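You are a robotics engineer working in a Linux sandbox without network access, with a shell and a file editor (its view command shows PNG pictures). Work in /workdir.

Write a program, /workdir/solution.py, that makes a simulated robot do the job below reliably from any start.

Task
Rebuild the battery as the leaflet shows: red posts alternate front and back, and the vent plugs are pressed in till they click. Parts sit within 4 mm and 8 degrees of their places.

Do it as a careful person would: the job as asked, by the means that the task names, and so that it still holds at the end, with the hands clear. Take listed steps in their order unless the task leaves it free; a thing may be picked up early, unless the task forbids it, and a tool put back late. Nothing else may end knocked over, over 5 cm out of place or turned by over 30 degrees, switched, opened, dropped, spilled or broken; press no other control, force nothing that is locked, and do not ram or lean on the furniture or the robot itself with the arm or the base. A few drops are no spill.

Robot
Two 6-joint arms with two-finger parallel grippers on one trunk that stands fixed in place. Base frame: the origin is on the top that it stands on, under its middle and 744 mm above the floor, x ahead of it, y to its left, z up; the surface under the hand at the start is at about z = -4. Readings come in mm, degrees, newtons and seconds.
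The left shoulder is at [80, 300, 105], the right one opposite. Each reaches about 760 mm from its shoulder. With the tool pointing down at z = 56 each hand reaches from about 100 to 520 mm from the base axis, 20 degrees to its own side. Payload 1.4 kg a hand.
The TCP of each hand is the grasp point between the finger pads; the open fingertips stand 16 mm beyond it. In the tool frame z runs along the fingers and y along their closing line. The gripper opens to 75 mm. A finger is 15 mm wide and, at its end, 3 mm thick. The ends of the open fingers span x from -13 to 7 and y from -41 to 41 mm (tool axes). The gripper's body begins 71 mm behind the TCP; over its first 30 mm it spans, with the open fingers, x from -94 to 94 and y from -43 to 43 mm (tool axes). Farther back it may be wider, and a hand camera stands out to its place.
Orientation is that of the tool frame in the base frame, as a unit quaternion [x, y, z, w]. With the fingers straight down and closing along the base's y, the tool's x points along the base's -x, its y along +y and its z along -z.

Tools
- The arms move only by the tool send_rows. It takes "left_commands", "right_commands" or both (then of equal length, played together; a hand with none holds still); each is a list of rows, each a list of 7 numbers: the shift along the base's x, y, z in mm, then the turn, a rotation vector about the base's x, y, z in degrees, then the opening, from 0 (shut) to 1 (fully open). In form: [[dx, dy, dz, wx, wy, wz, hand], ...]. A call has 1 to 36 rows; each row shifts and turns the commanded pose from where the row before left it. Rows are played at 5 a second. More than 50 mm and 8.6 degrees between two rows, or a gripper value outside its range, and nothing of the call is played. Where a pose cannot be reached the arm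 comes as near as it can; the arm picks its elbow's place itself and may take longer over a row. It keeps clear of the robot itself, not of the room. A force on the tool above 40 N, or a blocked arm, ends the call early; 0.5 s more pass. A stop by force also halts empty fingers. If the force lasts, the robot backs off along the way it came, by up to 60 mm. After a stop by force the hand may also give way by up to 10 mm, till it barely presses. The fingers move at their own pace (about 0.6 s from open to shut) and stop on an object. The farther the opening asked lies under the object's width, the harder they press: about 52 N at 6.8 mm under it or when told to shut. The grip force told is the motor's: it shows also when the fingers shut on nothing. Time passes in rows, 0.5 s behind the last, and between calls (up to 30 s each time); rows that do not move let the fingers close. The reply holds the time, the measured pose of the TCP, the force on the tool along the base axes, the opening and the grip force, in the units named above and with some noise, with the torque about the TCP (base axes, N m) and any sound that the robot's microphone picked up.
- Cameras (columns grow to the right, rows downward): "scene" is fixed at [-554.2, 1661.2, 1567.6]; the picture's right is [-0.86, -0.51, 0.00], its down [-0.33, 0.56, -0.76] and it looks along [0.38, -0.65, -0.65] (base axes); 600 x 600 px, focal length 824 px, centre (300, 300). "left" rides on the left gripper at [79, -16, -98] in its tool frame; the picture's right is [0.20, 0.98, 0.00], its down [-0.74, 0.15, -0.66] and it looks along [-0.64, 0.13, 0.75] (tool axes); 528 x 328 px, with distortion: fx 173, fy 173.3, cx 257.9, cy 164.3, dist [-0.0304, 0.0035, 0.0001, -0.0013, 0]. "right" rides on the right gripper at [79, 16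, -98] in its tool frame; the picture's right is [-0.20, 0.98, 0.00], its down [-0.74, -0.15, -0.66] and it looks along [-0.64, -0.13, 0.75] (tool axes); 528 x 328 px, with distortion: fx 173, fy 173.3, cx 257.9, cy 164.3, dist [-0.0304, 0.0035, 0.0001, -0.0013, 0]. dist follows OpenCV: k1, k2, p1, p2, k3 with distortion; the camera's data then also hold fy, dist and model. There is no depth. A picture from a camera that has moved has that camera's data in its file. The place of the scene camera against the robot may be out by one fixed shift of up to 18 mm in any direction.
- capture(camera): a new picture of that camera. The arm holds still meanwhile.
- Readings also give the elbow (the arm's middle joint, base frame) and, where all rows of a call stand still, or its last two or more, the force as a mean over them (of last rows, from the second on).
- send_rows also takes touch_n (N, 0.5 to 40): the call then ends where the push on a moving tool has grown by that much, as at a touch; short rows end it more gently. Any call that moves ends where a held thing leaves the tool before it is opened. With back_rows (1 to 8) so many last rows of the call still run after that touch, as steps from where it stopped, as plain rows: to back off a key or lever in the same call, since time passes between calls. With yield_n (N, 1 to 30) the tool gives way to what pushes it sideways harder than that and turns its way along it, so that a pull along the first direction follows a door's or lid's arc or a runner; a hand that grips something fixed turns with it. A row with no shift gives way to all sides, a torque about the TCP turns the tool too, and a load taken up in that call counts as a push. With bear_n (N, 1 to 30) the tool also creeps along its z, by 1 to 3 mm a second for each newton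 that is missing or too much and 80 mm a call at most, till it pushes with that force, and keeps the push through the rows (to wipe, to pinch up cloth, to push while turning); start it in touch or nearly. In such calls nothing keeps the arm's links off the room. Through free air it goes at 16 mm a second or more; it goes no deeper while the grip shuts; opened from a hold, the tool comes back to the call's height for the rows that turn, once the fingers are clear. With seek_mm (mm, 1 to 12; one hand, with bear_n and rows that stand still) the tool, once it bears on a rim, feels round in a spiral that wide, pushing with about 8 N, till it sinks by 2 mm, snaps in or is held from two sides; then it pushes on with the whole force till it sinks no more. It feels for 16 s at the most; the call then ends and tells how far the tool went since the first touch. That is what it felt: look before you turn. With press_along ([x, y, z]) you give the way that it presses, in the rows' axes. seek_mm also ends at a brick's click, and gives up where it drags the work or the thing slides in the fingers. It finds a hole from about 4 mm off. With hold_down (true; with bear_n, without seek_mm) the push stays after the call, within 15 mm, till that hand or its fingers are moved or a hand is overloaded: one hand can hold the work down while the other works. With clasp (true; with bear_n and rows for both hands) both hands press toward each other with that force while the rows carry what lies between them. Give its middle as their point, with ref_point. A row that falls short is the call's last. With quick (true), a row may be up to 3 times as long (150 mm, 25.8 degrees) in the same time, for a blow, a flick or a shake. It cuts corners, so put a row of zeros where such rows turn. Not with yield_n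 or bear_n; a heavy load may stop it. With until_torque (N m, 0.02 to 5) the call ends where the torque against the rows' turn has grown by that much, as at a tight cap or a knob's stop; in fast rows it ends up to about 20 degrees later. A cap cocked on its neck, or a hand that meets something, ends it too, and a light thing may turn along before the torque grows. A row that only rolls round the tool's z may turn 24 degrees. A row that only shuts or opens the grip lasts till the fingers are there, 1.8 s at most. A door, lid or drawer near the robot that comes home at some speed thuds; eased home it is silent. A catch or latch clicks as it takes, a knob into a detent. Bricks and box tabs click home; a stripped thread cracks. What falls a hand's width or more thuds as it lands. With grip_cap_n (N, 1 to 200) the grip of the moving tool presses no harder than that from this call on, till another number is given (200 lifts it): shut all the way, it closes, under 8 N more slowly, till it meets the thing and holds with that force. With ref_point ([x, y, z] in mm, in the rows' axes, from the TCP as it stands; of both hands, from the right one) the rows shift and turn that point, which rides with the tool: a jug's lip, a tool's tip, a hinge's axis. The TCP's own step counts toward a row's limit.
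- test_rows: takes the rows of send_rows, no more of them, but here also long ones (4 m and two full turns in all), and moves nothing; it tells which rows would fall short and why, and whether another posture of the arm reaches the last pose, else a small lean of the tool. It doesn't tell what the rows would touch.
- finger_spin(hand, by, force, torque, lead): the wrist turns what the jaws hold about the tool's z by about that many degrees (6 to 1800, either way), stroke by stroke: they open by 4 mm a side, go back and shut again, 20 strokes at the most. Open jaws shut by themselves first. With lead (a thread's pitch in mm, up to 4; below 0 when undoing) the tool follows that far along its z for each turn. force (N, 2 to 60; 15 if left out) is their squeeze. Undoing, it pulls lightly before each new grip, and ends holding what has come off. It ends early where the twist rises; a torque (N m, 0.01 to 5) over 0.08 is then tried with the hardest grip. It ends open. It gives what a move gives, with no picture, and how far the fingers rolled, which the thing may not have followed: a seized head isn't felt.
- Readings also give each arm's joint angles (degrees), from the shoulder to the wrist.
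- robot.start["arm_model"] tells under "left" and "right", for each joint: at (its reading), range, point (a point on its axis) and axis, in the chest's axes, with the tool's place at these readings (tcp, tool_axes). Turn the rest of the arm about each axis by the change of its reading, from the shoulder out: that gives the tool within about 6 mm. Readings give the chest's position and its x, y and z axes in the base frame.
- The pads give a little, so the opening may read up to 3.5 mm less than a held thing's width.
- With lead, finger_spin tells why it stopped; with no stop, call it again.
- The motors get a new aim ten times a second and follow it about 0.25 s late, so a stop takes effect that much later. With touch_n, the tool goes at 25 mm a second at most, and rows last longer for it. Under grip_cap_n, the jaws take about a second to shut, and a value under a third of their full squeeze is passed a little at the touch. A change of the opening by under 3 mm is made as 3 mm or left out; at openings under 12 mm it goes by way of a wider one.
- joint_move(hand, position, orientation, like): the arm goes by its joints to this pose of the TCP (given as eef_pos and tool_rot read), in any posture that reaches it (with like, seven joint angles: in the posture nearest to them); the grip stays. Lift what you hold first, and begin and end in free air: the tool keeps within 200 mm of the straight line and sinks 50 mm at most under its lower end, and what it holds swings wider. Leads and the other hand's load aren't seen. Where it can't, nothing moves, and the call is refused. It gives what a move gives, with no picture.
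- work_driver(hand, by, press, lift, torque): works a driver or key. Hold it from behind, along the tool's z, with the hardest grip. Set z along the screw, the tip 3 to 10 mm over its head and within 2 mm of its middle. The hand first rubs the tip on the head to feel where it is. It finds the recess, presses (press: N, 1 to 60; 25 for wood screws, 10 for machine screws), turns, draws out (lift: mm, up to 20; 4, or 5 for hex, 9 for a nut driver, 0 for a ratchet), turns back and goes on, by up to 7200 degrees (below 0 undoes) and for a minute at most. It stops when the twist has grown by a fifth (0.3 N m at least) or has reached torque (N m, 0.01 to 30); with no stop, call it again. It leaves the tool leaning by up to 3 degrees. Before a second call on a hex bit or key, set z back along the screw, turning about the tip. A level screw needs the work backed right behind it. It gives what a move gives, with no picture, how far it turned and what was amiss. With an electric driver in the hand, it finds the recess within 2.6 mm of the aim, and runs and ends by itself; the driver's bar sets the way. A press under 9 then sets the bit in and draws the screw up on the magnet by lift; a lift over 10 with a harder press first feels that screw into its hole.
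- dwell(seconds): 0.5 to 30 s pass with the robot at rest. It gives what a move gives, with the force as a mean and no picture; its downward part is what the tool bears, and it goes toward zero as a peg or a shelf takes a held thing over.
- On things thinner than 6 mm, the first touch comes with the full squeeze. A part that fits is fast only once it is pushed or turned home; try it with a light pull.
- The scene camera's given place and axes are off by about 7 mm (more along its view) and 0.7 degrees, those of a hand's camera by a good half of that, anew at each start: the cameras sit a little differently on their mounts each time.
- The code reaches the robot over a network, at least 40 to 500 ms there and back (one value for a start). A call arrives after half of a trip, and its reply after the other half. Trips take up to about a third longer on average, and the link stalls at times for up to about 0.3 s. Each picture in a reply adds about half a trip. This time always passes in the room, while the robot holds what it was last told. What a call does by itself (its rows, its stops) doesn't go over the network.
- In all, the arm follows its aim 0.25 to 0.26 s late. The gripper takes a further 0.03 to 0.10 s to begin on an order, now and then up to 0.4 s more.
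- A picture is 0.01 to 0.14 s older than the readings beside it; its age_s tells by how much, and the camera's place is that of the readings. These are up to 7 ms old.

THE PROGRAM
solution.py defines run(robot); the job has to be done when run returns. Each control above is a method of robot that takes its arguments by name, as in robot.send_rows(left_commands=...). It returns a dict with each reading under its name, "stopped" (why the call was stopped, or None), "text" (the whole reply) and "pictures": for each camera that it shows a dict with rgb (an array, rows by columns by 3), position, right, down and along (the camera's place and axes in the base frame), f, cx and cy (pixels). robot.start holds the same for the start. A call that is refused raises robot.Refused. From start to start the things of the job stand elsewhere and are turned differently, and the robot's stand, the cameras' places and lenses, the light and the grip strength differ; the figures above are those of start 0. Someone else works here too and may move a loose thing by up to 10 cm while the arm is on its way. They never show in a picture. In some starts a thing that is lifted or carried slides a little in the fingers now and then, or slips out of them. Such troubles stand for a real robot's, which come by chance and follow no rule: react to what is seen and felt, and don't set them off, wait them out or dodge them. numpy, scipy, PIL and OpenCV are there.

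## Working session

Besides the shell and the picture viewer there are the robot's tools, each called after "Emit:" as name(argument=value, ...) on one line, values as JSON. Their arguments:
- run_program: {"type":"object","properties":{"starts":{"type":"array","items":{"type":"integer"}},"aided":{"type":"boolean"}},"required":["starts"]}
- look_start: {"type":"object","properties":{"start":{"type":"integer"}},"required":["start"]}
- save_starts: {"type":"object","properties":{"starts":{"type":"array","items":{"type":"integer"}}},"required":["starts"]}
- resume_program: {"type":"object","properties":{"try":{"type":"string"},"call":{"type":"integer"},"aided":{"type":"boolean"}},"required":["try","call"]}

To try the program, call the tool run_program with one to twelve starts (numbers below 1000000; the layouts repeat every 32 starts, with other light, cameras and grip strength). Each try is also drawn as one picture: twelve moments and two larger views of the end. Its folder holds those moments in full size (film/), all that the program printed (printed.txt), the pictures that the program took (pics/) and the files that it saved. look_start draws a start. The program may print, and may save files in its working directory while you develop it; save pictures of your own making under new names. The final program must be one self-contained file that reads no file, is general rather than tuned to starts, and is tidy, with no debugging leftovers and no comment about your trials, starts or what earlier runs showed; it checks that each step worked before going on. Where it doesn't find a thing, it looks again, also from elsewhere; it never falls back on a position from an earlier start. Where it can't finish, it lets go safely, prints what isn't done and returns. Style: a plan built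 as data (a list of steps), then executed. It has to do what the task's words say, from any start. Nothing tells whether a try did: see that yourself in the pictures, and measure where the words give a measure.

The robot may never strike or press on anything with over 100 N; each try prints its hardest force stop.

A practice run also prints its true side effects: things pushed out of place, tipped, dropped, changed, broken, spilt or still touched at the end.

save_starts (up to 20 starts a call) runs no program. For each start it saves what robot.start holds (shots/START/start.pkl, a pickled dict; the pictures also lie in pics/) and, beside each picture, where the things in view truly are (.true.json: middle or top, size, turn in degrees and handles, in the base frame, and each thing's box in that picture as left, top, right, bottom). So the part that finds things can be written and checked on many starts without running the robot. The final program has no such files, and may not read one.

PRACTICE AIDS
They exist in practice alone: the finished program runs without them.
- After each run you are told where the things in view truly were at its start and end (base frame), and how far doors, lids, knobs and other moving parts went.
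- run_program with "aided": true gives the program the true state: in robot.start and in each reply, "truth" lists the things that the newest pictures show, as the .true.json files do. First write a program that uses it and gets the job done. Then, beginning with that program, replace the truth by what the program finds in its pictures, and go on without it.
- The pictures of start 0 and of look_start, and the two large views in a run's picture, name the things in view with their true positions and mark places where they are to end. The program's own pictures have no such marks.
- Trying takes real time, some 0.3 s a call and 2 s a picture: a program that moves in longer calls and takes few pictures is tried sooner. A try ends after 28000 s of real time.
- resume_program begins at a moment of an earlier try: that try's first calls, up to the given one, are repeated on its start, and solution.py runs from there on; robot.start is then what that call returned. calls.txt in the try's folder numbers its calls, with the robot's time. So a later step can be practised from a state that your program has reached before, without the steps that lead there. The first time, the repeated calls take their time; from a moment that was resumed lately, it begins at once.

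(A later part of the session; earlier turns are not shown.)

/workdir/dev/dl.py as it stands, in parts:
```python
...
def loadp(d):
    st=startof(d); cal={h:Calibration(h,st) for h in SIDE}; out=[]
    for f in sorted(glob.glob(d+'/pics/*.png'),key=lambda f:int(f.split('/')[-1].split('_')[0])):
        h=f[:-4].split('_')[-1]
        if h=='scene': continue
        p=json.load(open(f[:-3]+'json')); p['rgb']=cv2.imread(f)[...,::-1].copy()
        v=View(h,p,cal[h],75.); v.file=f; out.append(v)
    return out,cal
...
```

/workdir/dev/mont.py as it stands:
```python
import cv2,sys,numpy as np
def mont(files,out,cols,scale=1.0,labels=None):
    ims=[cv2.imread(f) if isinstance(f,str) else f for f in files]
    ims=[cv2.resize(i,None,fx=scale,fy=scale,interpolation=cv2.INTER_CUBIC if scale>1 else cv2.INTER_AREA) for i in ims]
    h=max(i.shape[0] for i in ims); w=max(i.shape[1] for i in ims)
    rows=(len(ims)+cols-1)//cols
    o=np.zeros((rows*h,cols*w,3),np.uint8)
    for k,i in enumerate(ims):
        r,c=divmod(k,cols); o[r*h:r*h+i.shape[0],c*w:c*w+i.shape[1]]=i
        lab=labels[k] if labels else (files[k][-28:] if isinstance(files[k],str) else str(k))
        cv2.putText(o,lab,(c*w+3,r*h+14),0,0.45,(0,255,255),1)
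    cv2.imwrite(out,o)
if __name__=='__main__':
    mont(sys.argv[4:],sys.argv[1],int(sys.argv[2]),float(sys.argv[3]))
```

```bash
cd /workdir && cat dev/src/c_shapes.py dev/src/e_fit.py dev/par.py dev/dl.py
```

```text
# --------------------------------------------------------------------------------------------------
# Colours and the shapes of the parts
# --------------------------------------------------------------------------------------------------

GREEN, WOOD, YELLOW, RED, GREY, BLACK, WHITE, STRIPED = range(8)
BENCH_TINT = np.array([-0.23, 0.0, -0.17])


def ramp(value, low, high):
    return np.clip((value - low) / (high - low), 0.0, 1.0)


def bench_light(rgb):
    """Log colour that a grey as bright as the bench has in this picture; None if little bench shows."""
    logs = np.log(cv2.blur(rgb, (3, 3))[::3, ::3].astype(np.float32) + 6.0).reshape(-1, 3)
    red, blue = logs[:, 0] - logs[:, 1], logs[:, 2] - logs[:, 1]
    green = (red < -0.1) & (blue < -0.05) & (red + blue < -0.27) & (red + blue > -0.6) & (logs[:, 1] > 3.9)
    return np.median(logs[green], axis=0) - BENCH_TINT if green.sum() > 400 else None


def colour_classes(rgb, light):
    """How well colours (... x 3) fit each of the classes, from 0 to 1."""
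    logs = np.log(rgb.astype(np.float32) + 6.0) - light.astype(np.float32)
    level = logs[..., 1]
    red, blue = logs[..., 0] - level, logs[..., 2] - level
    lit = ramp(level, -1.9, -1.4)
    green = ramp(-red - 0.7 * blue, 0.13, 0.25) * ramp(-red, 0.06, 0.14) * ramp(blue, -0.5, -0.35) * lit
    yellow = ramp(-blue - 1.3 * np.maximum(red, 0.05), 0.2, 0.4) * lit
    reddish = ramp(red + 0.55 * np.minimum(blue, 0.0), 0.18, 0.42) * ramp(level + red, -1.5, -1.0)
    wood = ramp(red - blue, 0.28, 0.45) * ramp(red, 0.06, 0.16) * (1 - yellow) * (1 - reddish) * lit
    dull = (1 - green) * (1 - wood) * (1 - yellow) * (1 - reddish) * ramp(red - blue, -0.4, -0.22)
    grey = dull * ramp(blue, -0.2, -0.1)
    black, white = ramp(-level, 0.75, 1.15), ramp(level, 0.25, 0.45)
    return np.stack([green, wood, yellow, reddish, grey * ramp(level, -1.5, -1.0), dull * black,
                     dull * white * ramp(red - blue, 0.0, 0.05), dull * lit], -1)


class Shape:
    """A rigid thing made of boxes and round pieces, with the edges and colours that show in pictures."""

    def __init__(self, spacing):
        self.spacing = spacing
        self.solids = np.zeros((0, 12, 4))
        self.edges = np.zeros((0, 14))
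        self.rounds = np.zeros((0, 5))
        self.skin = np.zeros((0, 7))

    def _steps(self, low, high, spacing=None):
        count = max(1, round(abs(high - low) / (spacing or self.spacing)))
        return low + (np.arange(count) + 0.5) * (high - low) / count

    def _add(self, table, *columns):
        count = max(len(np.atleast_2d(column)) for column in columns)
        rows = np.hstack([np.broadcast_to(c, (count, np.atleast_2d(c).shape[1])) for c in columns])
        setattr(self, table, np.vstack([getattr(self, table), rows]))

    def _spokes(self, radius):
        angles = self._steps(0.0, 2 * np.pi, min(self.spacing / radius, 0.6))
        return np.column_stack([np.cos(angles), np.sin(angles), 0 * angles])

    def line(self, start, end, face, beyond, colour, darker=0):
        """An edge of a face; darker is 1 where it is darker beyond the edge, -1 where it is lighter."""
        start, along = np.array(start, float), np.subtract(end, start)
        self._add("edges", start + self._steps(0.0, norm(along))[:, None] * unit(along), unit(along), face, beyond,
                  colour, darker)

    def circle(self, centre, radius, colour, face=UP, hole=False):
        spokes = self._spokes(radius)
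        self._add("edges", centre + radius * spokes, np.cross(UP, spokes), face, -spokes if hole else spokes,
                  colour, int(hole))
        if hole:
            self.skin = self.skin[norm(self.skin[:, :3] - centre) > radius + 0.5]

    def box(self, low, high, colours, edges=True):
        """A box; colours is one colour, or those of the faces across x, y and z."""
        ends, colours, axes = np.array([low, high], float), np.broadcast_to(colours, 3), np.eye(3)
        planes = np.column_stack([np.vstack([-axes, axes]), np.concatenate([-ends[0], ends[1]])])
        self.solids = np.vstack([self.solids, [np.tile(planes, (2, 1))]])
        for a, b, c in ((0, 1, 2), (1, 2, 0), (2, 0, 1)):
            for i in (0, 1):
                face = (2 * i - 1) * axes[a]
                u, v = np.meshgrid(*(self._steps(*ends[:, k], 1.5 * self.spacing) for k in (b, c)))
                self._add("skin", ends[i, a] * axes[a] + u.reshape(-1, 1) * axes[b] + v.reshape(-1, 1) * axes[c],
                          face, colours[a])
                for j in (0, 1) if edges else ():
                    corner = ends[i, a] * axes[a] + ends[j, b] * axes[b]
                    self.line(corner + ends[0, c] * axes[c], corner + ends[1, c] * axes[c], face,
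                              (2 * j - 1) * axes[b], max(colours[a], colours[b]))

    def round(self, x, y, low, high, radius, colour, top_radius=None, rims=(True, True)):
        """An upright cylinder or cone; rims tells whether its lower and upper rim show as edges."""
        top_radius = radius if top_radius is None else top_radius
        slope = (radius - top_radius) / (high - low)
        sides = unit(turn(2, np.arange(10) * 36.0)[..., 0] + slope * UP)
        planes = np.column_stack([sides, sides @ [x, y, low] + 0.97 * radius * norm(sides[:, :2])])
        self.solids = np.vstack([self.solids, [np.vstack([planes, [0, 0, -1, -low], [0, 0, 1, high]])]])
        spokes = self._spokes(radius)
        for z in self._steps(low, high, 0.7 * self.spacing):
            self._add("rounds", [x, y, z], radius - slope * (z - low), colour)
        for z in self._steps(low, high):
            self._add("skin", [x, y, z] + (radius - slope * (z - low)) * spokes[::2], spokes[::2], colour)
        for z, size, face, shows in ((low, radius, -UP, rims[0]), (high, top_radius, UP, rims[1])):
            self._add("skin", [x, y, z] + 0.8 * size * spokes[::2], face, colour)
            if shows:
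                self.circle(np.array([x, y, z]), size, colour, face)

    def finish(self):
        """Drops the skin that lies inside the thing and notes its extent."""
        lifted = self.skin[:, :3] + 0.5 * self.skin[:, 3:6]
        self.skin = self.skin[self.distance(lifted) > 0.0]
        points = np.vstack([self.skin[:, :3], self.edges[:, :3]])
        self.low, self.high, self.radius = points.min(0), points.max(0), norm(points).max()
        return self

    def distance(self, points):
        """A lower bound of how far points (n x 3, in the thing's axes) lie outside it."""
        return (points @ self.solids[:, :, :3].transpose(0, 2, 1) - self.solids[:, None, :, 3]).max(2).min(0)

    def hides(self, eye, points):
        """Which points cannot be seen from the eye because of this thing (all in its own axes)."""
        normals, offsets = self.solids[:, :, :3], self.solids[:, :, 3] - 0.4
        rate = (points - eye).astype(np.float32) @ normals.transpose(1, 2, 0).astype(np.float32)
        crossing = (offsets - normals @ eye).T[:, None, :].astype(np.float32) / np.where(rate == 0, 1e-9, rate)
        enter = np.where(rate < 0, crossing, 0.0).max(0)
        return (enter < np.minimum(np.where(rate >= 0, crossing, 1.0).min(0), 1.0)).any(1)

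    def outline(self, eye):
        """Edge points that face the eye: places, tangents, outward directions, colours, darker flags."""
        edges, rounds = self.edges, self.rounds
        sight = unit(eye - edges[:, :3])
        first, second = np.sum(sight * edges[:, 6:9], 1), np.sum(sight * edges[:, 9:12], 1)
        outward = (first[:, None] * edges[:, 9:12] * (first > 0)[:, None]
                   + np.where(first > 0, 0.0, second)[:, None] * edges[:, 6:9])
        shown = (first > 0.08) | ((second > 0.08) & (edges[:, 13] == 0))
        flat = (eye - rounds[:, :3]) * [1, 1, 0]
        near = np.minimum(rounds[:, 3] / np.maximum(norm(flat), 1e-6), 1.0)[:, None]
        side = np.sqrt(1 - near ** 2) * np.cross(UP, unit(flat))
        spokes = np.vstack([near * unit(flat) + side, near * unit(flat) - side])
        rounds = np.vstack([rounds, rounds])
        return (np.vstack([edges[shown, :3], rounds[:, :3] + rounds[:, 3:4] * spokes]),
                np.vstack([edges[shown, 3:6], np.broadcast_to(UP, spokes.shape)]),
                np.vstack([outward[shown], spokes]),
                np.concatenate([edges[shown, 12], rounds[:, 4]]).astype(int),
                np.concatenate([edges[shown, 13], np.zeros(len(rounds))]))


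# --------------------------------------------------------------------------------------------------
# Fitting shapes to pictures
# --------------------------------------------------------------------------------------------------


@dataclass(eq=False)
class Thing:
    shape: Shape
    pose: np.ndarray
    score: float = 0.0
    tries: int = 0

    @property
    def place(self):
        return self.pose[:3, 3]


def in_sight(view, points, things):
    """Which points (base frame) show in the view, given the things that may stand in the way."""
    eye = view.pose[:3, 3]
    shown = sample(view.clear, view.project(points), cv2.INTER_NEAREST) > 0
    sight, depth = unit(points - eye), norm(points - eye)
    for thing in things:
        centre = thing.place - eye
        along = np.clip(sight @ centre, 0.0, depth)
        near = np.flatnonzero(shown & (norm(sight * along[:, None] - centre) < thing.shape.radius + 1.0))
        if len(near):
            local = apply(inv(thing.pose), np.vstack([eye, points[near]]))
            shown[near] = ~thing.shape.hides(local[0], local[1:])
    return shown


def edge_clues(view, thing, others, spread, limit):
    """For the thing's visible edge points: how they move across the edge (px) with its pose, and the
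    offsets and strengths of the likeliest edges that the picture shows near each."""
    points, tangents, outward, colours, darker = thing.shape.outline(apply(inv(thing.pose), [view.pose[:3, 3]])[0])
    rot = thing.pose[:3, :3]
    points = apply(thing.pose, points)
    pick = np.flatnonzero(in_sight(view, points, [thing, *others]))
    pick = pick[np.unique(np.linspace(0, len(pick) - 1, min(limit, len(pick))).astype(int))]
    if len(pick) < 4:
        return None
    points, colours, darker = points[pick], colours[pick], darker[pick]
    steps = np.stack([0 * points, tangents[pick] @ rot.T, unit(outward[pick]) @ rot.T, *(0 * points + a for a in np.eye(3))])
    moved = view.project(points + 0.1 * steps)
    pixels, moved = moved[0], 10.0 * (moved[1:] - moved[0])
    along = unit(moved[0])
    across = along[:, ::-1] * [1, -1]
    across *= np.where(np.sum(across * moved[1], 1) < 0, -1, 1)[:, None]
    by_shift = np.sum(moved[2:] * across, 2).T
    slopes = np.hstack([by_shift, np.radians(np.cross(points - thing.place, by_shift))])

    reach = np.clip(2.5 * np.percentile(norm(slopes @ spread), 85), 2.0, 24.0) + 2.0
    pitch = 0.5 if reach < 9.0 else 1.0
    offsets = np.arange(-round(reach / pitch), round(reach / pitch) + 1) * pitch
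    lines = pixels[:, None] + offsets[:, None] * across[:, None]
    profile = np.mean([sample(view.rgb, lines + side * along[:, None]) for side in (-0.8, 0.0, 0.8)], 0, np.float32)
    change = ndimage.gaussian_filter1d(profile, 0.55 / pitch, axis=1, order=1, mode="nearest") / pitch
    lighter = change.mean(2)
    steepness = np.sqrt(lighter ** 2 + 1.5 * np.sum((change - lighter[..., None]) ** 2, 2))
    before, here, after = steepness[:, :-2], steepness[:, 1:-1], steepness[:, 2:]
    peak = (here > before) & (here >= after) & (sample(view.clear, lines[:, 1:-1], cv2.INTER_NEAREST) > 0)
    row, column = np.nonzero(peak)
    inside = profile[row, np.maximum(column + 1 - round(1.5 / pitch), 0)]
    match = colour_classes(inside, view.light)[np.arange(len(row)), colours[row]]
    contrast = (here[peak] / (1.5 + 0.03 * profile[row, column + 1].mean(1))) ** 2
    strength = np.zeros_like(here)
    strength[peak] = (contrast / (1.0 + contrast) * (0.25 + 0.75 * match)
                      * np.where(darker[row] * lighter[row, column + 1] > 0, 0.3, 1.0))
    places = offsets[1:-1] + pitch * np.clip(0.5 * (before - after) / np.minimum(before + after - 2 * here, -1e-6), -1, 1)
    best = np.argsort(-strength * (1.0 - 0.3 * np.abs(places) / reach), axis=1)[:, :5]
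    weight = np.minimum(norm(moved[0]) / norm(by_shift), 1.0)
    return slopes, np.take_along_axis(places, best, 1), np.take_along_axis(strength, best, 1), weight


def fit(thing, views, spread, others=(), limit=450):
    """The thing moved to where its edges best meet those in the views, with the share that does as score.

    spread holds the standard deviations of its pose: six in base axes, or the columns of a matrix."""
    spread = np.diag(spread) if np.ndim(spread) == 1 else spread
    found, state = Thing(thing.shape, thing.pose), np.zeros(spread.shape[1])
    chance = np.random.default_rng(0)
    for share, draws in ((1.0, 500), (0.3, 100), (0.0, 1)):
        clues = [edge_clues(view, found, others, share * spread, max(60, limit // len(views))) for view in views]
        if not any(clues):
            return Thing(thing.shape, thing.pose)
        slopes, places, strengths, weights = (np.concatenate(c).astype(np.float32) for c in zip(*filter(None, clues)))
        slopes = slopes @ spread.astype(np.float32)
        places, strengths = (places + (slopes @ state)[:, None]).T[:, None].astype(np.float32), strengths.T[:, None]
        weights *= min(1.0, 60.0 / weights.sum())

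        def agreement(states, blur):
            misses = places - (states @ slopes.T).astype(np.float32)
            return strengths * np.exp(np.maximum(-0.5 * (misses / np.float32(blur)) ** 2, -30.0))

        def merit(states, blur):
            return agreement(states, blur).max(0) @ weights - 0.3 * np.sum(states ** 2, 1)

        blur = float(np.clip(0.45 * share * np.median(norm(slopes)), 0.8, 3.0))
        states = state + share * chance.normal(size=(draws, len(state))) * np.linspace(0, 1.7, draws)[:, None] ** 0.5
        states = states[np.argsort(-merit(states, blur))[:10]]
        for blur in np.geomspace(blur, 0.6, 9):
            votes = agreement(states, blur)
            aims = np.sum(votes ** 2 * places, 0) / (np.sum(votes ** 2, 0) + 1e-12)
            pulls = (votes.max(0) * weights / blur ** 2)[:, None, :] * slopes.T
            states = np.linalg.solve(pulls @ slopes + 0.6 * np.eye(len(state)), pulls @ aims[..., None])[..., 0]
        state = states[np.argmax(merit(states, 0.8))]
        found = Thing(thing.shape, nudged(thing.pose, spread @ state),
                      float(agreement(state[None], 0.9).max(0)[0] @ weights / weights.sum()))
    return found


def colour_match(thing, views, others=()):
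    """The share of the thing's visible skin that has the right colour, each colour weighing alike."""
    skin = thing.shape.skin
    points, normals = apply(thing.pose, skin[:, :3]), skin[:, 3:6] @ thing.pose[:3, :3].T
    colours, right, seen = skin[:, 6].astype(int), np.zeros(8), np.zeros(8)
    for view in views:
        facing = np.sum(unit(view.pose[:3, 3] - points) * normals, 1)
        pick = np.flatnonzero(facing > 0.15)
        pick = pick[in_sight(view, points[pick], [thing, *others])]
        classes = colour_classes(sample(view.rgb, view.project(points[pick])), view.light)
        right += np.bincount(colours[pick], facing[pick] * classes[np.arange(len(pick)), colours[pick]], 8)
        seen += np.bincount(colours[pick], facing[pick], 8)
    return float(np.sum(right / np.sqrt(seen + 1e-6)) / max(np.sqrt(seen).sum(), 1.0))

from dl import *
def pack(t=11.5,w=37,h=70,sw=7,st=11,sh=5,py=25,pr=4.5,tz=105,tr=3,top=110):
    s=Shape(5.0); o=55
    s.box((-t,-w,-o),(t,w,h-o),(GREY,STRIPED,STRIPED))
    for y,c in ((py,RED),(-py,GREY)):
        s.box((-st,y-sw,h-o),(st,y+sw,h+sh-o),c); s.round(0,y,h+sh-o,tz-o,pr,GREY,rims=(c==RED,False)); s.round(0,y,tz-o,top-o,pr,c,tr,rims=(c==RED,True))
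    return s.finish()
def lid(l=93,w=46.5,top=4,hr=6,nr=8,ni=5.5,nt=12,py=25,pitch=29,bot=-12):
    s=Shape(6.0); s.box((-l,-w,bot),(l,w,top),GREY)
    for x in (np.arange(6)-2.5)*pitch:
        s.round(x,0,top,nt,nr,GREY); s.circle(np.array([x,0,nt]),ni,GREY,hole=True)
        for y in(-py,py): s.circle(np.array([x,y,top]),hr,GREY,hole=True)
    return s.finish()
def link(h=5.5,r=8,ri=5.5,bw=6,bl=-4,bt=4,p=14.5):
    s=Shape(2.5); s.box((-9,-bw,bl),(9,bw,bt),GREY,edges=False)
    for y in(-1,1):
        for z,f in((bl,-1),(bt,1)): s.line((-9,y*bw,z),(9,y*bw,z),f*UP,(0,y,0),GREY)
    for x in(-p,p):
        s.round(x,0,-h,h,r,GREY)
        for f in(-1,1): s.circle(np.array([x,0,f*h]),ri,GREY,f*UP,hole=True)
    return s.finish()
def plug(r=9,z=0.5,sr=5.5,cz=-8.5,tr=4.5,top=10.5):
    s=Shape(2.0); s.round(0,0,z,top,r,YELLOW); s.round(0,0,cz,z,sr,YELLOW,rims=(False,False)); s.round(0,0,-10.5,cz,tr,YELLOW,sr,rims=(True,False)); return s.finish()
def cover(r=9,h=11.2):
    s=Shape(2.0); s.round(0,0,-h,h,r,RED); return s.finish()
def case(l=89,w=42.5,h=88,wall=3,pt=1,pitch=29,ll=55,l0=20,l1=65):
    s=Shape(8.0); s.box((-l,-w,-h),(l,w,0),BLACK)
    for k in range(6):
        a,b=(k-3)*pitch+pt,(k-2)*pitch-pt; v=w-wall
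        s.line((a,-v,0),(a,v,0),UP,(1,0,0),BLACK,1); s.line((b,-v,0),(b,v,0),UP,(-1,0,0),BLACK,1)
        for y in(-1,1): s.line((a,y*v,0),(b,y*v,0),UP,(0,-y,0),BLACK,1)
    for x in(-1,1): s.line((x*ll,-w,-l1),(x*ll,-w,-l0),(0,-1,0),(x,0,0),YELLOW,1)
    for z,f in((-l1,-1),(-l0,1)): s.line((-ll,-w,z),(ll,-w,z),(0,-1,0),f*UP,YELLOW,1)
    return s.finish()
def prep(vs):
    for h in SIDE:
        a=np.array([v.rgb for v in vs if v.hand==h]).astype(np.int16); g=(a.max(3)<110)&(a.max(3)-a.min(3)<14)
        m=1-cv2.dilate((g.mean(0)>0.8).astype(np.uint8),np.ones((5,5)))
        for v in vs:
            if v.hand==h: v.clear=m; l=bench_light(v.rgb); v.light=last=l if l is not None else last
def near(vs,p,n):
    ok=[v for v in vs if in_sight(v,np.array([p]),[])[0]]
    return sorted(ok,key=lambda v:norm(v.pose[:3,3]-p))[:n]
import glob,pickle,json,re,time,sys,os
for _f in sorted(glob.glob('/workdir/dev/src/*.py')): exec(compile(open(_f).read(),_f,'exec'))
from mont import mont
np.set_printoptions(precision=2,suppress=True,linewidth=220)
def startof(d):
    s=int(re.search(r'start(\d+)',d).group(1)); return pickle.load(open(f'/workdir/shots/{s}/start.pkl','rb'))
def loadp(d):
    st=startof(d); cal={h:Calibration(h,st) for h in SIDE}; out=[]
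    for f in sorted(glob.glob(d+'/pics/*.png'),key=lambda f:int(f.split('/')[-1].split('_')[0])):
        h=f[:-4].split('_')[-1]
        if h=='scene': continue
        p=json.load(open(f[:-3]+'json')); p['rgb']=cv2.imread(f)[...,::-1].copy()
        v=View(h,p,cal[h],75.); v.file=f; out.append(v)
    return out,cal
def truth(d):
    s=int(re.search(r'start(\d+)',d).group(1))%32; return json.load(open(f'/workdir/shots/{s}/pics/000_scene.true.json'))['things']
def loadc(d):
    vs,cal=loadp(d); Ps,err,P=pickle.load(open(d+'/cal.pkl','rb'))
    for h in SIDE: cal[h].errors=err[h]
    for v in vs: v.pose=cal[v.hand].true_tool(v.joints)@cal[v.hand].mount
    for v,p in zip(vs,Ps): v.pose=p
    return vs,cal
def crop(rgb,x0,y0,x1,y1,s,gamma=1.0,grid=10,pts=None):
    im=cv2.resize((255*(rgb[y0:y1,x0:x1,::-1]/255.)**gamma).astype(np.uint8),None,fx=s,fy=s,interpolation=cv2.INTER_CUBIC)
    if grid:
        for x in range(-(-x0//grid)*grid,x1,grid):
            X=int((x-x0+.5)*s); cv2.putText(im,str(x),(X-10,10),0,.35,(0,255,255))
            for y in range(-(-y0//grid)*grid,y1,grid):
                Y=int((y-y0+.5)*s); cv2.circle(im,(X,Y),1,(0,255,255),-1)
                if x-x0<grid: cv2.putText(im,str(y),(0,Y+4),0,.35,(0,255,255))
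    if pts is not None:
        for p in pts: cv2.circle(im,(int((p[0]-x0+.5)*s*4-2),int((p[1]-y0+.5)*s*4-2)),4,(255,0,255),-1,cv2.LINE_AA,2)
    return im
def tri(obs):
    A=np.zeros((3,3));b=np.zeros(3)
    for o,r in obs: P=np.eye(3)-np.outer(r,r);A+=P;b+=P@o
    X=np.linalg.solve(A,b); return X,np.array([norm(np.cross(X-o,r)) for o,r in obs])
def overlay(v,things,size=330,focus=None,pad=12,g=.7):
    pts=[]
    for t in things:
        P=apply(t.pose,t.shape.outline(apply(inv(t.pose),[v.pose[:3,3]])[0])[0]); pts.append(v.project(P[in_sight(v,P,things)]))
    if focus is False: return crop(v.rgb,0,0,528,328,size/528,g,0,np.vstack(pts+[np.zeros((0,2))]))
    f=v.project(apply(things[0].pose,things[0].shape.skin[:,:3])); c=(f.min(0)+f.max(0))/2; r=min(160,int((f.max(0)-f.min(0)).max()/2+pad))
    x0=int(np.clip(c[0]-r,0,528-2*r));y0=int(np.clip(c[1]-r,0,328-2*r))
    return crop(v.rgb,x0,y0,x0+2*r,y0+2*r,size/(2*r),g,0,np.vstack(pts))
```

```bash
cd /workdir && cat dev/t2.py dev/t5.py dev/mont.py dev/listall.py dev/kin.py dev/exlib.py dev/e3.py dev/e4.py; cat shots/0/pics/000_scene.true.json | head -c 2500
```

```text
from par import *
SH={'lead plate pack':pack(),'battery lid':lid(),'lead link':link(),'vent plug':plug(),'plus terminal cover':cover()}
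for d in sys.argv[1:]:
    vs,cal=loadp(d)
    if '007' in d: vs=vs[:42]
    prep(vs)
    t=time.time(); P=calibrate(vs,cal,0.12); st,miss,vi,H=calibrate.debug
    print(d,time.time()-t,len(P),np.median(miss)); print(st[:48].reshape(2,24))
    sl=st[48:].reshape(-1,6); print('slack',sl.std(0))
    A=[];B=[]
    for t in truth(d):
        if t['tilt']>0 or t['name'] not in SH: continue
        T=pose(turn(2,t['yaw']+180),t['centre']); w=near(vs,T[:3,3],12)
        f=fit(Thing(SH[t['name']],T),w,[8,8,8,1,1,3]); f=fit(f,w,[3,3,3,1,1,3])
        if f.score>.6: A.append(f.place);B.append(T[:3,3])
    A=np.array(A);B=np.array(B); R=Rotation.align_vectors(B-B.mean(0),A-A.mean(0))[0].as_matrix(); G=pose(R,B.mean(0)-R@A.mean(0))
    print(len(A),'resid',(apply(G,A)-B).std(0),'scale',np.sqrt(A.var(0).sum()/B.var(0).sum()))
    for h in SIDE:
        b=pose(place=arm_base(h)); v=[v for v in vs if v.hand==h][0]
        print(h,'foot',difference(G@cal[h].foot@b,b),'tcp err at start',difference(G@cal[h].true_tool(v.joints),forward(h,v.joints)))
    pickle.dump(([v.pose for v in vs],{h:cal[h].errors for h in SIDE},G),open(d+'/cal.pkl','wb'))
print(np.sqrt(np.diag(np.linalg.inv(H)))[:24])
from par import *
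SH={'lead plate pack':pack(),'battery lid':lid(),'lead link':link(),'vent plug':plug(),'plus terminal cover':cover()}
for d in sys.argv[1:]:
    vs,cal=loadc(d); vs=vs[:42] if '007' in d else vs; prep(vs); ims=[]; print(d)
    for t in truth(d):
        if t['tilt']>0 or t['name'] not in SH: continue
        T=pose(turn(2,t['yaw']),t['centre']); out=[]
        for h in SIDE:
            w=near([v for v in vs if v.hand==h and norm(v.pose[:3,3]-T[:3,3])<560],T[:3,3],10)
            if len(w)<4: continue
            t0=time.time(); f=max((fit(Thing(SH[t['name']],T@pose(turn(2,a))),w,[5,5,5,1,1,3]) for a in((0,180) if 'pack' in t['name'] else (0,))),key=lambda f:f.score)
            out+=[h,difference(f.pose,T).round(1),round(f.score,2),round(colour_match(f,w),2),round(time.time()-t0,2)]
        print(t['name'][-5:],T[:3,3],*out)
import cv2,sys,numpy as np
def mont(files,out,cols,scale=1.0,labels=None):
    ims=[cv2.imread(f) if isinstance(f,str) else f for f in files]
    ims=[cv2.resize(i,None,fx=scale,fy=scale,interpolation=cv2.INTER_CUBIC if scale>1 else cv2.INTER_AREA) for i in ims]
    h=max(i.shape[0] for i in ims); w=max(i.shape[1] for i in ims)
    rows=(len(ims)+cols-1)//cols
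    o=np.zeros((rows*h,cols*w,3),np.uint8)
    for k,i in enumerate(ims):
        r,c=divmod(k,cols); o[r*h:r*h+i.shape[0],c*w:c*w+i.shape[1]]=i
        lab=labels[k] if labels else (files[k][-28:] if isinstance(files[k],str) else str(k))
        cv2.putText(o,lab,(c*w+3,r*h+14),0,0.45,(0,255,255),1)
    cv2.imwrite(out,o)
if __name__=='__main__':
    mont(sys.argv[4:],sys.argv[1],int(sys.argv[2]),float(sys.argv[3]))
import json,sys,glob
for s in range(32):
    try: t=json.load(open(f'shots/{s}/pics/000_scene.true.json'))
    except: continue
    c=json.load(open(f'shots/{s}/pics/000_scene.json'))
    print('== start',s,c['position'],c['f'])
    for th in t['things']:
        ex={k:v for k,v in th.items() if k not in('name','centre','size','yaw','tilt','foot_top_z','box')}
        print('  ',th['name'],[int(x) for x in th.get('centre',[])],th.get('yaw'),th.get('tilt'),ex or '')
import time
import numpy as np
import cv2
from scipy.spatial.transform import Rotation

SIDE = {"left": 1.0, "right": -1.0}
DOWN = np.diag([-1.0, 1.0, -1.0])
UPPER, FORE, FORE_RISE, WRIST = 264.0, np.hypot(245.0, 60.0), np.degrees(np.arctan2(60.0, 245.0)), 74.0
TCP_FROM_WRIST = np.array([44.0, 0.0, 166.3])
Q_LOW = np.array([-140.0, -86.0, 4.0, -86.0, -86.0, -116.0])
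Q_HIGH = np.array([140.0, 116.0, 173.0, 87.0, 86.0, 116.0])

def rx(a):
    c, s = np.cos(np.radians(a)), np.sin(np.radians(a))
    return np.array([[1, 0, 0], [0, c, -s], [0, s, c]])
def ry(a):
    c, s = np.cos(np.radians(a)), np.sin(np.radians(a))
    return np.array([[c, 0, s], [0, 1, 0], [-s, 0, c]])
def rz(a):
    c, s = np.cos(np.radians(a)), np.sin(np.radians(a))
    return np.array([[c, -s, 0], [s, c, 0], [0, 0, 1]])
def pose(R=None, p=(0, 0, 0)):
    T = np.eye(4)
    if R is not None: T[:3, :3] = R
    T[:3, 3] = p
    return T
def wrap(a): return (a + 180.0) % 360.0 - 180.0
def fk(hand, q):
    A = rz(q[0])
    p = np.array([60.0, 300.0 * SIDE[hand], 105.0]) + A @ [20.0, 0, 0]
    p = p + A @ ry(q[1]) @ [0, 0, UPPER]
    p = p + A @ ry(q[1] + q[2] - 90) @ [245.0, 0, 60.0]
    B = A @ ry(q[1] + q[2] + q[3] - 180)
    p = p + B @ [0, 0, -WRIST]
    R = B @ rx(q[4]) @ rz(q[5]) @ DOWN
    return pose(R, p + R @ TCP_FROM_WRIST)
def ik(hand, T):
    R = T[:3, :3]
    w = T[:3, 3] - R @ TCP_FROM_WRIST - [60.0, 300.0 * SIDE[hand], 105.0]
    yaw = np.degrees(np.arctan2(w[1], w[0]))
    M = rz(-yaw) @ R @ DOWN
    pitch = np.degrees(np.arctan2(M[0, 2], M[2, 2]))
    side = np.degrees(np.arcsin(np.clip(-M[1, 2], -1, 1)))
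    roll = np.degrees(np.arctan2(M[1, 0], M[1, 1]))
    r = np.hypot(w[0], w[1]) - 20.0 + WRIST * np.sin(np.radians(pitch))
    z = w[2] + WRIST * np.cos(np.radians(pitch))
    d = np.hypot(r, z)
    if not 40 < d < UPPER + FORE - 1: return None
    a = np.degrees(np.arccos((UPPER ** 2 + d * d - FORE ** 2) / (2 * UPPER * d)))
    b = np.degrees(np.arccos((UPPER ** 2 + FORE ** 2 - d * d) / (2 * UPPER * FORE)))
    shoulder = np.degrees(np.arctan2(r, z)) - a
    elbow = 180 - b + FORE_RISE
    return np.array([yaw, shoulder, elbow, pitch + 180 - shoulder - elbow, side, roll])
def read_q(hand, r):
    j, s = r[hand + "_joint angles"], SIDE[hand]
    return np.array([-s * j[0], j[1], j[3], j[4], s * (j[5] - 90), s * j[6]])
def read_T(hand, r):
    return pose(Rotation.from_quat(r[hand + "_tool_rot"]).as_matrix(), r[hand + "_eef_pos"])
def rotvec(R): return np.degrees(Rotation.from_matrix(R).as_rotvec())
import pickle
np.set_printoptions(precision=1, suppress=True, linewidth=200)
class Ex:
    def __init__(s, robot):
        s.robot=robot; s.last=robot.start; s.log=[]
        s.cmd={h:read_T(h,s.last) for h in SIDE}; s.open={h:s.last[h+'_grip_width']/75 for h in SIDE}
        s.open={h:min(1,v) for h,v in s.open.items()}
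    def rec(s,kind,r,**kw):
        s.last={**s.last,**r}; r=s.last; s.log.append(dict(kind=kind,r=r,cmd={h:s.cmd[h].copy() for h in SIDE},**kw))
    def play(s,h,Ts,op=None,**kw):
        if op is not None: s.open[h]=op
        for k in range(0,len(Ts),36):
            rows=[]
            for T in Ts[k:k+36]:
                rows.append([*map(float,T[:3,3]-s.cmd[h][:3,3]),*map(float,rotvec(T[:3,:3]@s.cmd[h][:3,:3].T)),float(s.open[h])]); s.cmd[h]=T
            t=time.time(); r=s.robot.send_rows(**{h+'_commands':rows},**kw); s.rec('rows',r,hand=h)
            s.dt=time.time()-t
            if r['stopped']: print('STOP',r['stopped']); break
        return r
    def movej(s,h,q,op=None,step=1.0,**kw):
        q0=ik(h,s.cmd[h]); q=np.array(q,float)
        for n in range(1,200):
            Ts=[fk(h,q0+(q-q0)*i/n) for i in range(n+1)]
            if all(np.linalg.norm(a[:3,3]-b[:3,3])<45*step and np.linalg.norm(rotvec(a[:3,:3]@b[:3,:3].T))<8*step for a,b in zip(Ts,Ts[1:])): break
        return s.play(h,Ts[1:]+[Ts[-1]],op,**kw)
    def movel(s,h,T,op=None,step=20,**kw):
        A=s.cmd[h]; v=rotvec(T[:3,:3]@A[:3,:3].T); d=T[:3,3]-A[:3,3]
        n=int(max(np.linalg.norm(v)/7,np.linalg.norm(d)/step))+1
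        return s.play(h,[pose(Rotation.from_rotvec(np.radians(v)*i/n).as_matrix()@A[:3,:3],A[:3,3]+d*i/n) for i in range(1,n+1)],op,**kw)
    def cap(s,c):
        t=time.time(); r=s.robot.capture(camera=c); s.dt=time.time()-t; s.rec('cap',r,cam=c); return r
    def show(s,h,tag=''):
        r=s.last; T=read_T(h,r)
        print(tag,h,'t',r['clock'],'p',T[:3,3],'dp',T[:3,3]-s.cmd[h][:3,3],'dq',read_q(h,r)-ik(h,s.cmd[h]),'F',r[h+'_wrist_force'],'w',r[h+'_grip_width'],'dt %.1f'%s.dt)
    def save(s):
        pickle.dump(s.log,open('log.pkl','wb'))
def both(e,qs,quick=False):
    q0={h:ik(h,e.cmd[h]) for h in qs}; f=2.0 if quick else 1.0
    for n in range(1,200):
        Ts={h:[fk(h,q0[h]+(np.array(qs[h],float)-q0[h])*i/n) for i in range(n+1)] for h in qs}
        if all(np.linalg.norm(a[:3,3]-b[:3,3])<48*f and np.linalg.norm(rotvec(a[:3,:3]@b[:3,:3].T))<8.4*f for h in qs for a,b in zip(Ts[h],Ts[h][1:])): break
    rows={h:[] for h in qs}
    for h in qs:
        for T in Ts[h][1:]+[Ts[h][-1]]:
            rows[h].append([*map(float,T[:3,3]-e.cmd[h][:3,3]),*map(float,rotvec(T[:3,:3]@e.cmd[h][:3,:3].T)),float(e.open[h])]); e.cmd[h]=T
    for k in range(0,n+1,36):
        t=time.time(); r=e.robot.send_rows(**{h+'_commands':rows[h][k:k+36] for h in qs},**({'quick':True} if quick else {})); e.dt=time.time()-t; e.rec('rows',r,hand='both')
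        if r['stopped']: print('STOP',r['stopped'])
import os
def run(robot):
    t0=time.time(); print(os.cpu_count(), os.getcwd())
    e=Ex(robot)
    def go(q,cap=True):
        both(e,{h:q for h in SIDE})
        if cap:
            for h in SIDE: e.cap(h)
    go([0,0,70,80,0,0],False)
    for y in (60,30,0,-30,-60): go([y,-20,92,86,25,-110])
    go([-20,10,70,86,0,-40]); go([20,10,70,86,0,40])
    for y in (60,30,0,-30,-60): go([y,5,70,86,-25,110])
    go([0,-10,80,86,0,0],False)
    def look(h,p,yaw,tilt,back):
        R=rz(yaw)@ry(-tilt)@DOWN
        T=pose(R,np.array(p)-R@back); q=ik(h,T)
        if q is None or (q<Q_LOW).any() or (q>Q_HIGH).any(): print('no',p,yaw,tilt,q); return
        up=q.copy(); up[1]=min(q[1],5); up[2]=75-up[1]; up[3]=86
        e.movej(h,up); e.movej(h,q); e.cap(h); e.movej(h,up)
    tr=robot.start['truth']
    for p,ys in LOOKS:
        for h,yaw,tilt,back in ys: look(h,p,yaw,tilt,np.array(back,float))
        e.movej(h,[0,-10,80,86,0,0])
    e.movej('left',[-58,-40,125,45,0,0]); 
    for roll in (0,90,-90):
        e.movej('right',[30,5,68,86,0,roll]); e.cap('left'); e.cap('scene')
    e.movej('right',[0,5,68,86,0,0],op=0); e.cap('left'); e.cap('scene');e.cap('right')
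    e.movej('left',[0,0,70,70,0,0])
    for op in (1,0.66,0.33,0):
        e.play('left',[e.cmd['left']]*4,op=op); e.cap('left'); e.show('left')
    q=np.array([0,10,70,80,0,0.]); e.movej('left',q); e.show('left')
    for d in [3]+[.3]*3+[-.3]*9+[.3]*9+[-2,2,0,0]:
        q=q+d; e.play('left',[fk('left',q)]); print('%.1f'%(q[0]),read_q('left',e.last)-[0,10,70,80,0,0],e.last['left_wrist_force'])
    e.save(); print('real',time.time()-t0,t0%10000)
L,Rr='left','right'
LOOKS=[((203,35,80),[(L,-62,30,(20,0,85)),(L,10,30,(20,0,85)),(L,-150,25,(20,0,85)),(L,-81,10,(40,0,75))]),
((354,7,10),[(L,-45,10,(25,0,115)),(L,-130,15,(25,0,115))]),
((152,-84,5),[(Rr,67,10,(25,0,50)),(Rr,0,20,(25,0,55))]),
((320,-340,15),[(Rr,0,30,(25,0,60)),(Rr,80,25,(25,0,60))]),
((298,-243,10),[(Rr,90,25,(5,0,75))]),
((429,-506,25),[(Rr,-30,25,(25,0,80)),(Rr,60,10,(25,0,80)),(Rr,-100,35,(25,0,80))]),
((285,-125,88),[(Rr,0,35,(30,0,90)),(Rr,90,15,(35,0,90)),(Rr,0,10,(50,0,85))])]
def run(robot):
    e=Ex(robot); h='left'
    try:
        q0=np.array([0,10,70,80,0,0.]); q=q0.copy(); e.movej('left',q-3,op=0.2); e.movej('left',q); e.show('left')
        for d in [.2]*3+[-.3]*9+[.3]*7+[-2,2,0]:
            q=q+d; e.play('left',[fk('left',q)]); print('%.1f'%(q[0]),read_q('left',e.last)-q0,e.last['left_wrist_force'],e.last['clock'])
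        e.movej(h,[70,0,80,86,0,0])
        T=pose(rz(70)@ry(-10)@DOWN,[140,520,60]); e.movej(h,ik(h,T)); e.show(h)
        T=T.copy(); T[2,3]=-5; r=e.movel(h,T,step=3,touch_n=4); e.show(h); print([l for l in r['text'].split('\n') if not l.startswith(('right','chest'))])
        def raw(rows,**kw):
            r=robot.send_rows(left_commands=rows,**kw); print(rows[0],len(rows),kw,r['clock'],r['left_eef_pos'],r['left_wrist_force'],r['stopped'],[k for k in r if k not in robot.start]); return r
        raw([[0,0,0,0,0,0,.2]]*2)
        for i in range(5): raw([[0,0,-3,0,0,0,.2]])
        raw([[0,0,20,0,0,0,.2]]*2)
        raw([[0,0,-5,0,0,0,.2]]*4)
        r=raw([[0,0,0,0,0,0,.2]]*6,bear_n=15,press_along=[0,0,-1]); print(r['text'][-200:])
        raw([[0,0,0,0,0,0,.2]]*2)
        raw([[0,0,20,0,0,0,.2]]*2)
        raw([[0,0,-8,0,0,0,.2]]*4)
        r=raw([[0,0,0,0,0,0,.2]]*3,bear_n=10,press_along=[0,0,-1],seek_mm=3); print([l for l in r['text'].split('\n') if not l.startswith(('right','chest'))])
        raw([[0,0,20,0,0,0,.2]]*2)
        for op in (.22,.25,.3,.15,.1):
            r=robot.send_rows(left_commands=[[0,0,0,0,0,0,op]]); print(op*75,r['left_grip_width'],r['clock'])
    finally: e.save()
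{"time_s": 0.0, "things": [{"name": "lead plate pack", "centre": [338.0, 575.0, 51.0], "size": [24.0, 76.0, 110.0], "yaw": 81.0, "tilt": 0, "foot_top_z": [-4.0, 106.0], "box": [192, 366, 222, 411]}, {"name": "lead plate pack", "centre": [449.0, 280.0, 51.0], "size": [24.0, 76.0, 110.0], "yaw": -58.0, "tilt": 0, "foot_top_z": [-4.0, 106.0], "box": [221, 288, 249, 321]}, {"name": "lead plate pack", "centre": [607.0, 466.0, 51.0], "size": [24.0, 76.0, 110.0], "yaw": 49.0, "tilt": 0, "foot_top_z": [-4.0, 106.0], "box": [140, 302, 157, 348]}, {"name": "lead plate pack", "centre": [385.0, 508.0, 59.0], "size": [24.0, 76.0, 110.0], "yaw": -93.0, "tilt": 0, "foot_top_z": [4.0, 114.0], "box": [192, 341, 222, 383]}, {"name": "lead plate pack", "centre": [381.0, 446.0, 59.0], "size": [24.0, 76.0, 110.0], "yaw": -93.0, "tilt": 0, "foot_top_z": [4.0, 114.0], "box": [207, 327, 236, 370]}, {"name": "battery lid", "centre": [429.0, -180.0, 18.0], "size": [186.0, 93.0, 24.0], "yaw": 149.0, "tilt": 7, "foot_top_z": [-4.0, 40.0], "box": [314, 213, 350, 249]}, {"name": "lead link", "centre": [399.0, 44.0, 8.0], "size": [45.0, 16.0, 11.0], "yaw": 176.0, "tilt": 0, "foot_top_z": [2.0, 13.0], "box": [287, 269, 299, 277]}, {"name": "lead link", "centre": [414.0, 135.0, 2.0], "size": [45.0, 16.0, 11.0], "yaw": 100.0, "tilt": 0, "foot_top_z": [-4.0, 7.0], "box": [269, 285, 278, 298]}, {"name": "lead link", "centre": [96.0, 16.0, 2.0], "size": [45.0, 16.0, 11.0], "yaw": 57.0, "tilt": 0, "foot_top_z": [-4.0, 7.0], "box": [383, 300, 398, 310]}, {"name": "plus terminal cover", "centre": [164.0, 99.0, 7.0], "size": [18.0, 18.0, 22.0], "yaw": -153.0, "tilt": 0, "foot_top_z": [-4.0, 19.0], "box": [353, 308, 359, 317]}, {"name": "vent plug", "centre": [314.0, -52.0, 15.0], "size": [18.0, 18.0, 21.0], "yaw":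 85.0, "tilt": 0, "foot_top_z": [4.0, 25.0], "box": [332, 260, 338, 266]}, {"name": "vent plug", "centre": [310.0, -92.0, 15.0], "size": [18.0, 18.0, 21.0], "yaw": 85.0, "tilt": 0, "foot_top_z": [4.0, 25.0], "box": [339, 253, 345, 260]}, {"name": "vent plug", "centre": [307.0, -132.0, 15.0], "size": [18.0, 18.0, 21.0], "yaw": 85.0, "tilt": 0, "foot_top_z": [4.0, 25.0], "box": [346, 246, 352, 253]}, {"name": "vent plug", "centre": [288.0, -231.0, 5.0], "size": [18.0, 18.0, 21.0], "yaw": 175.0, "tilt": 90, "foot_top_z": [-7.0, 18.0], "box": [366, 234, 373, 241]}, {"name": "blue plug", "centre": [381.0, -328.0, 2.0], "size": [12.0, 12.0, 58.0], "yaw": -95.0, "tilt": 90, "foot_top_z": [-4.0,
```

View /workdir/start0/pics/000_scene.png

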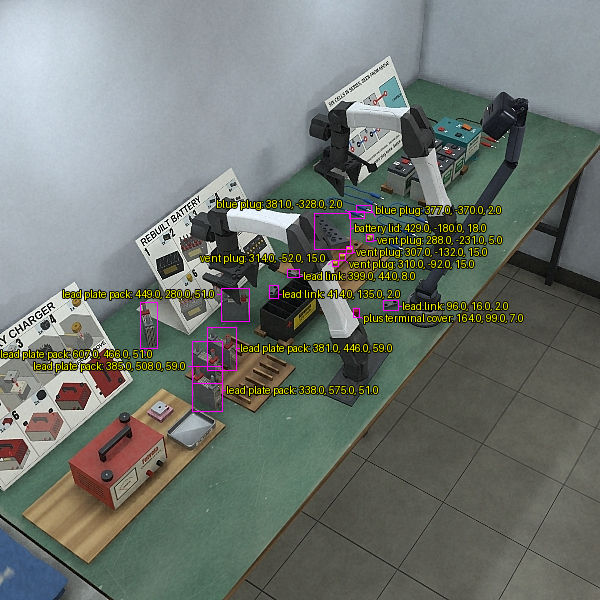

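```bash
cd /workdir && ls runs/007_start22/pics | grep png | head -60 | tr '\n' ' '; cd dev && python -c "
from dl import *
vs,cal=loadp('/workdir/runs/007_start22')
mont([vs[i].rgb[...,::-1].copy() for i in (26,27,29,31,33,35,36,37,39,40,41,12)],'/workdir/view/a.png',3,1.0,[str(i) for i in (26,27,29,31,33,35,36,37,39,40,41,12)])
"
```

```text
000_left.png 000_right.png 000_scene.png 003_left.png 004_right.png 007_left.png 008_right.png 010_left.png 011_right.png 013_left.png 014_right.png 017_left.png 018_right.png 020_left.png 021_right.png 024_left.png 025_right.png 027_left.png 028_right.png 031_left.png 032_right.png 034_left.png 035_right.png 037_left.png 038_right.png 041_left.png 042_right.png 047_left.png 052_left.png 057_left.png 063_left.png 068_left.png 075_right.png 080_right.png 086_right.png 091_right.png 098_right.png 104_right.png 109_right.png 114_right.png 120_right.png 125_right.png 129_right.png 135_left.png 136_scene.png 138_left.png 139_scene.png 141_left.png 142_scene.png 144_left.png 145_scene.png 146_right.png 149_left.png 151_left.png 153_left.png 156_left.png 
```

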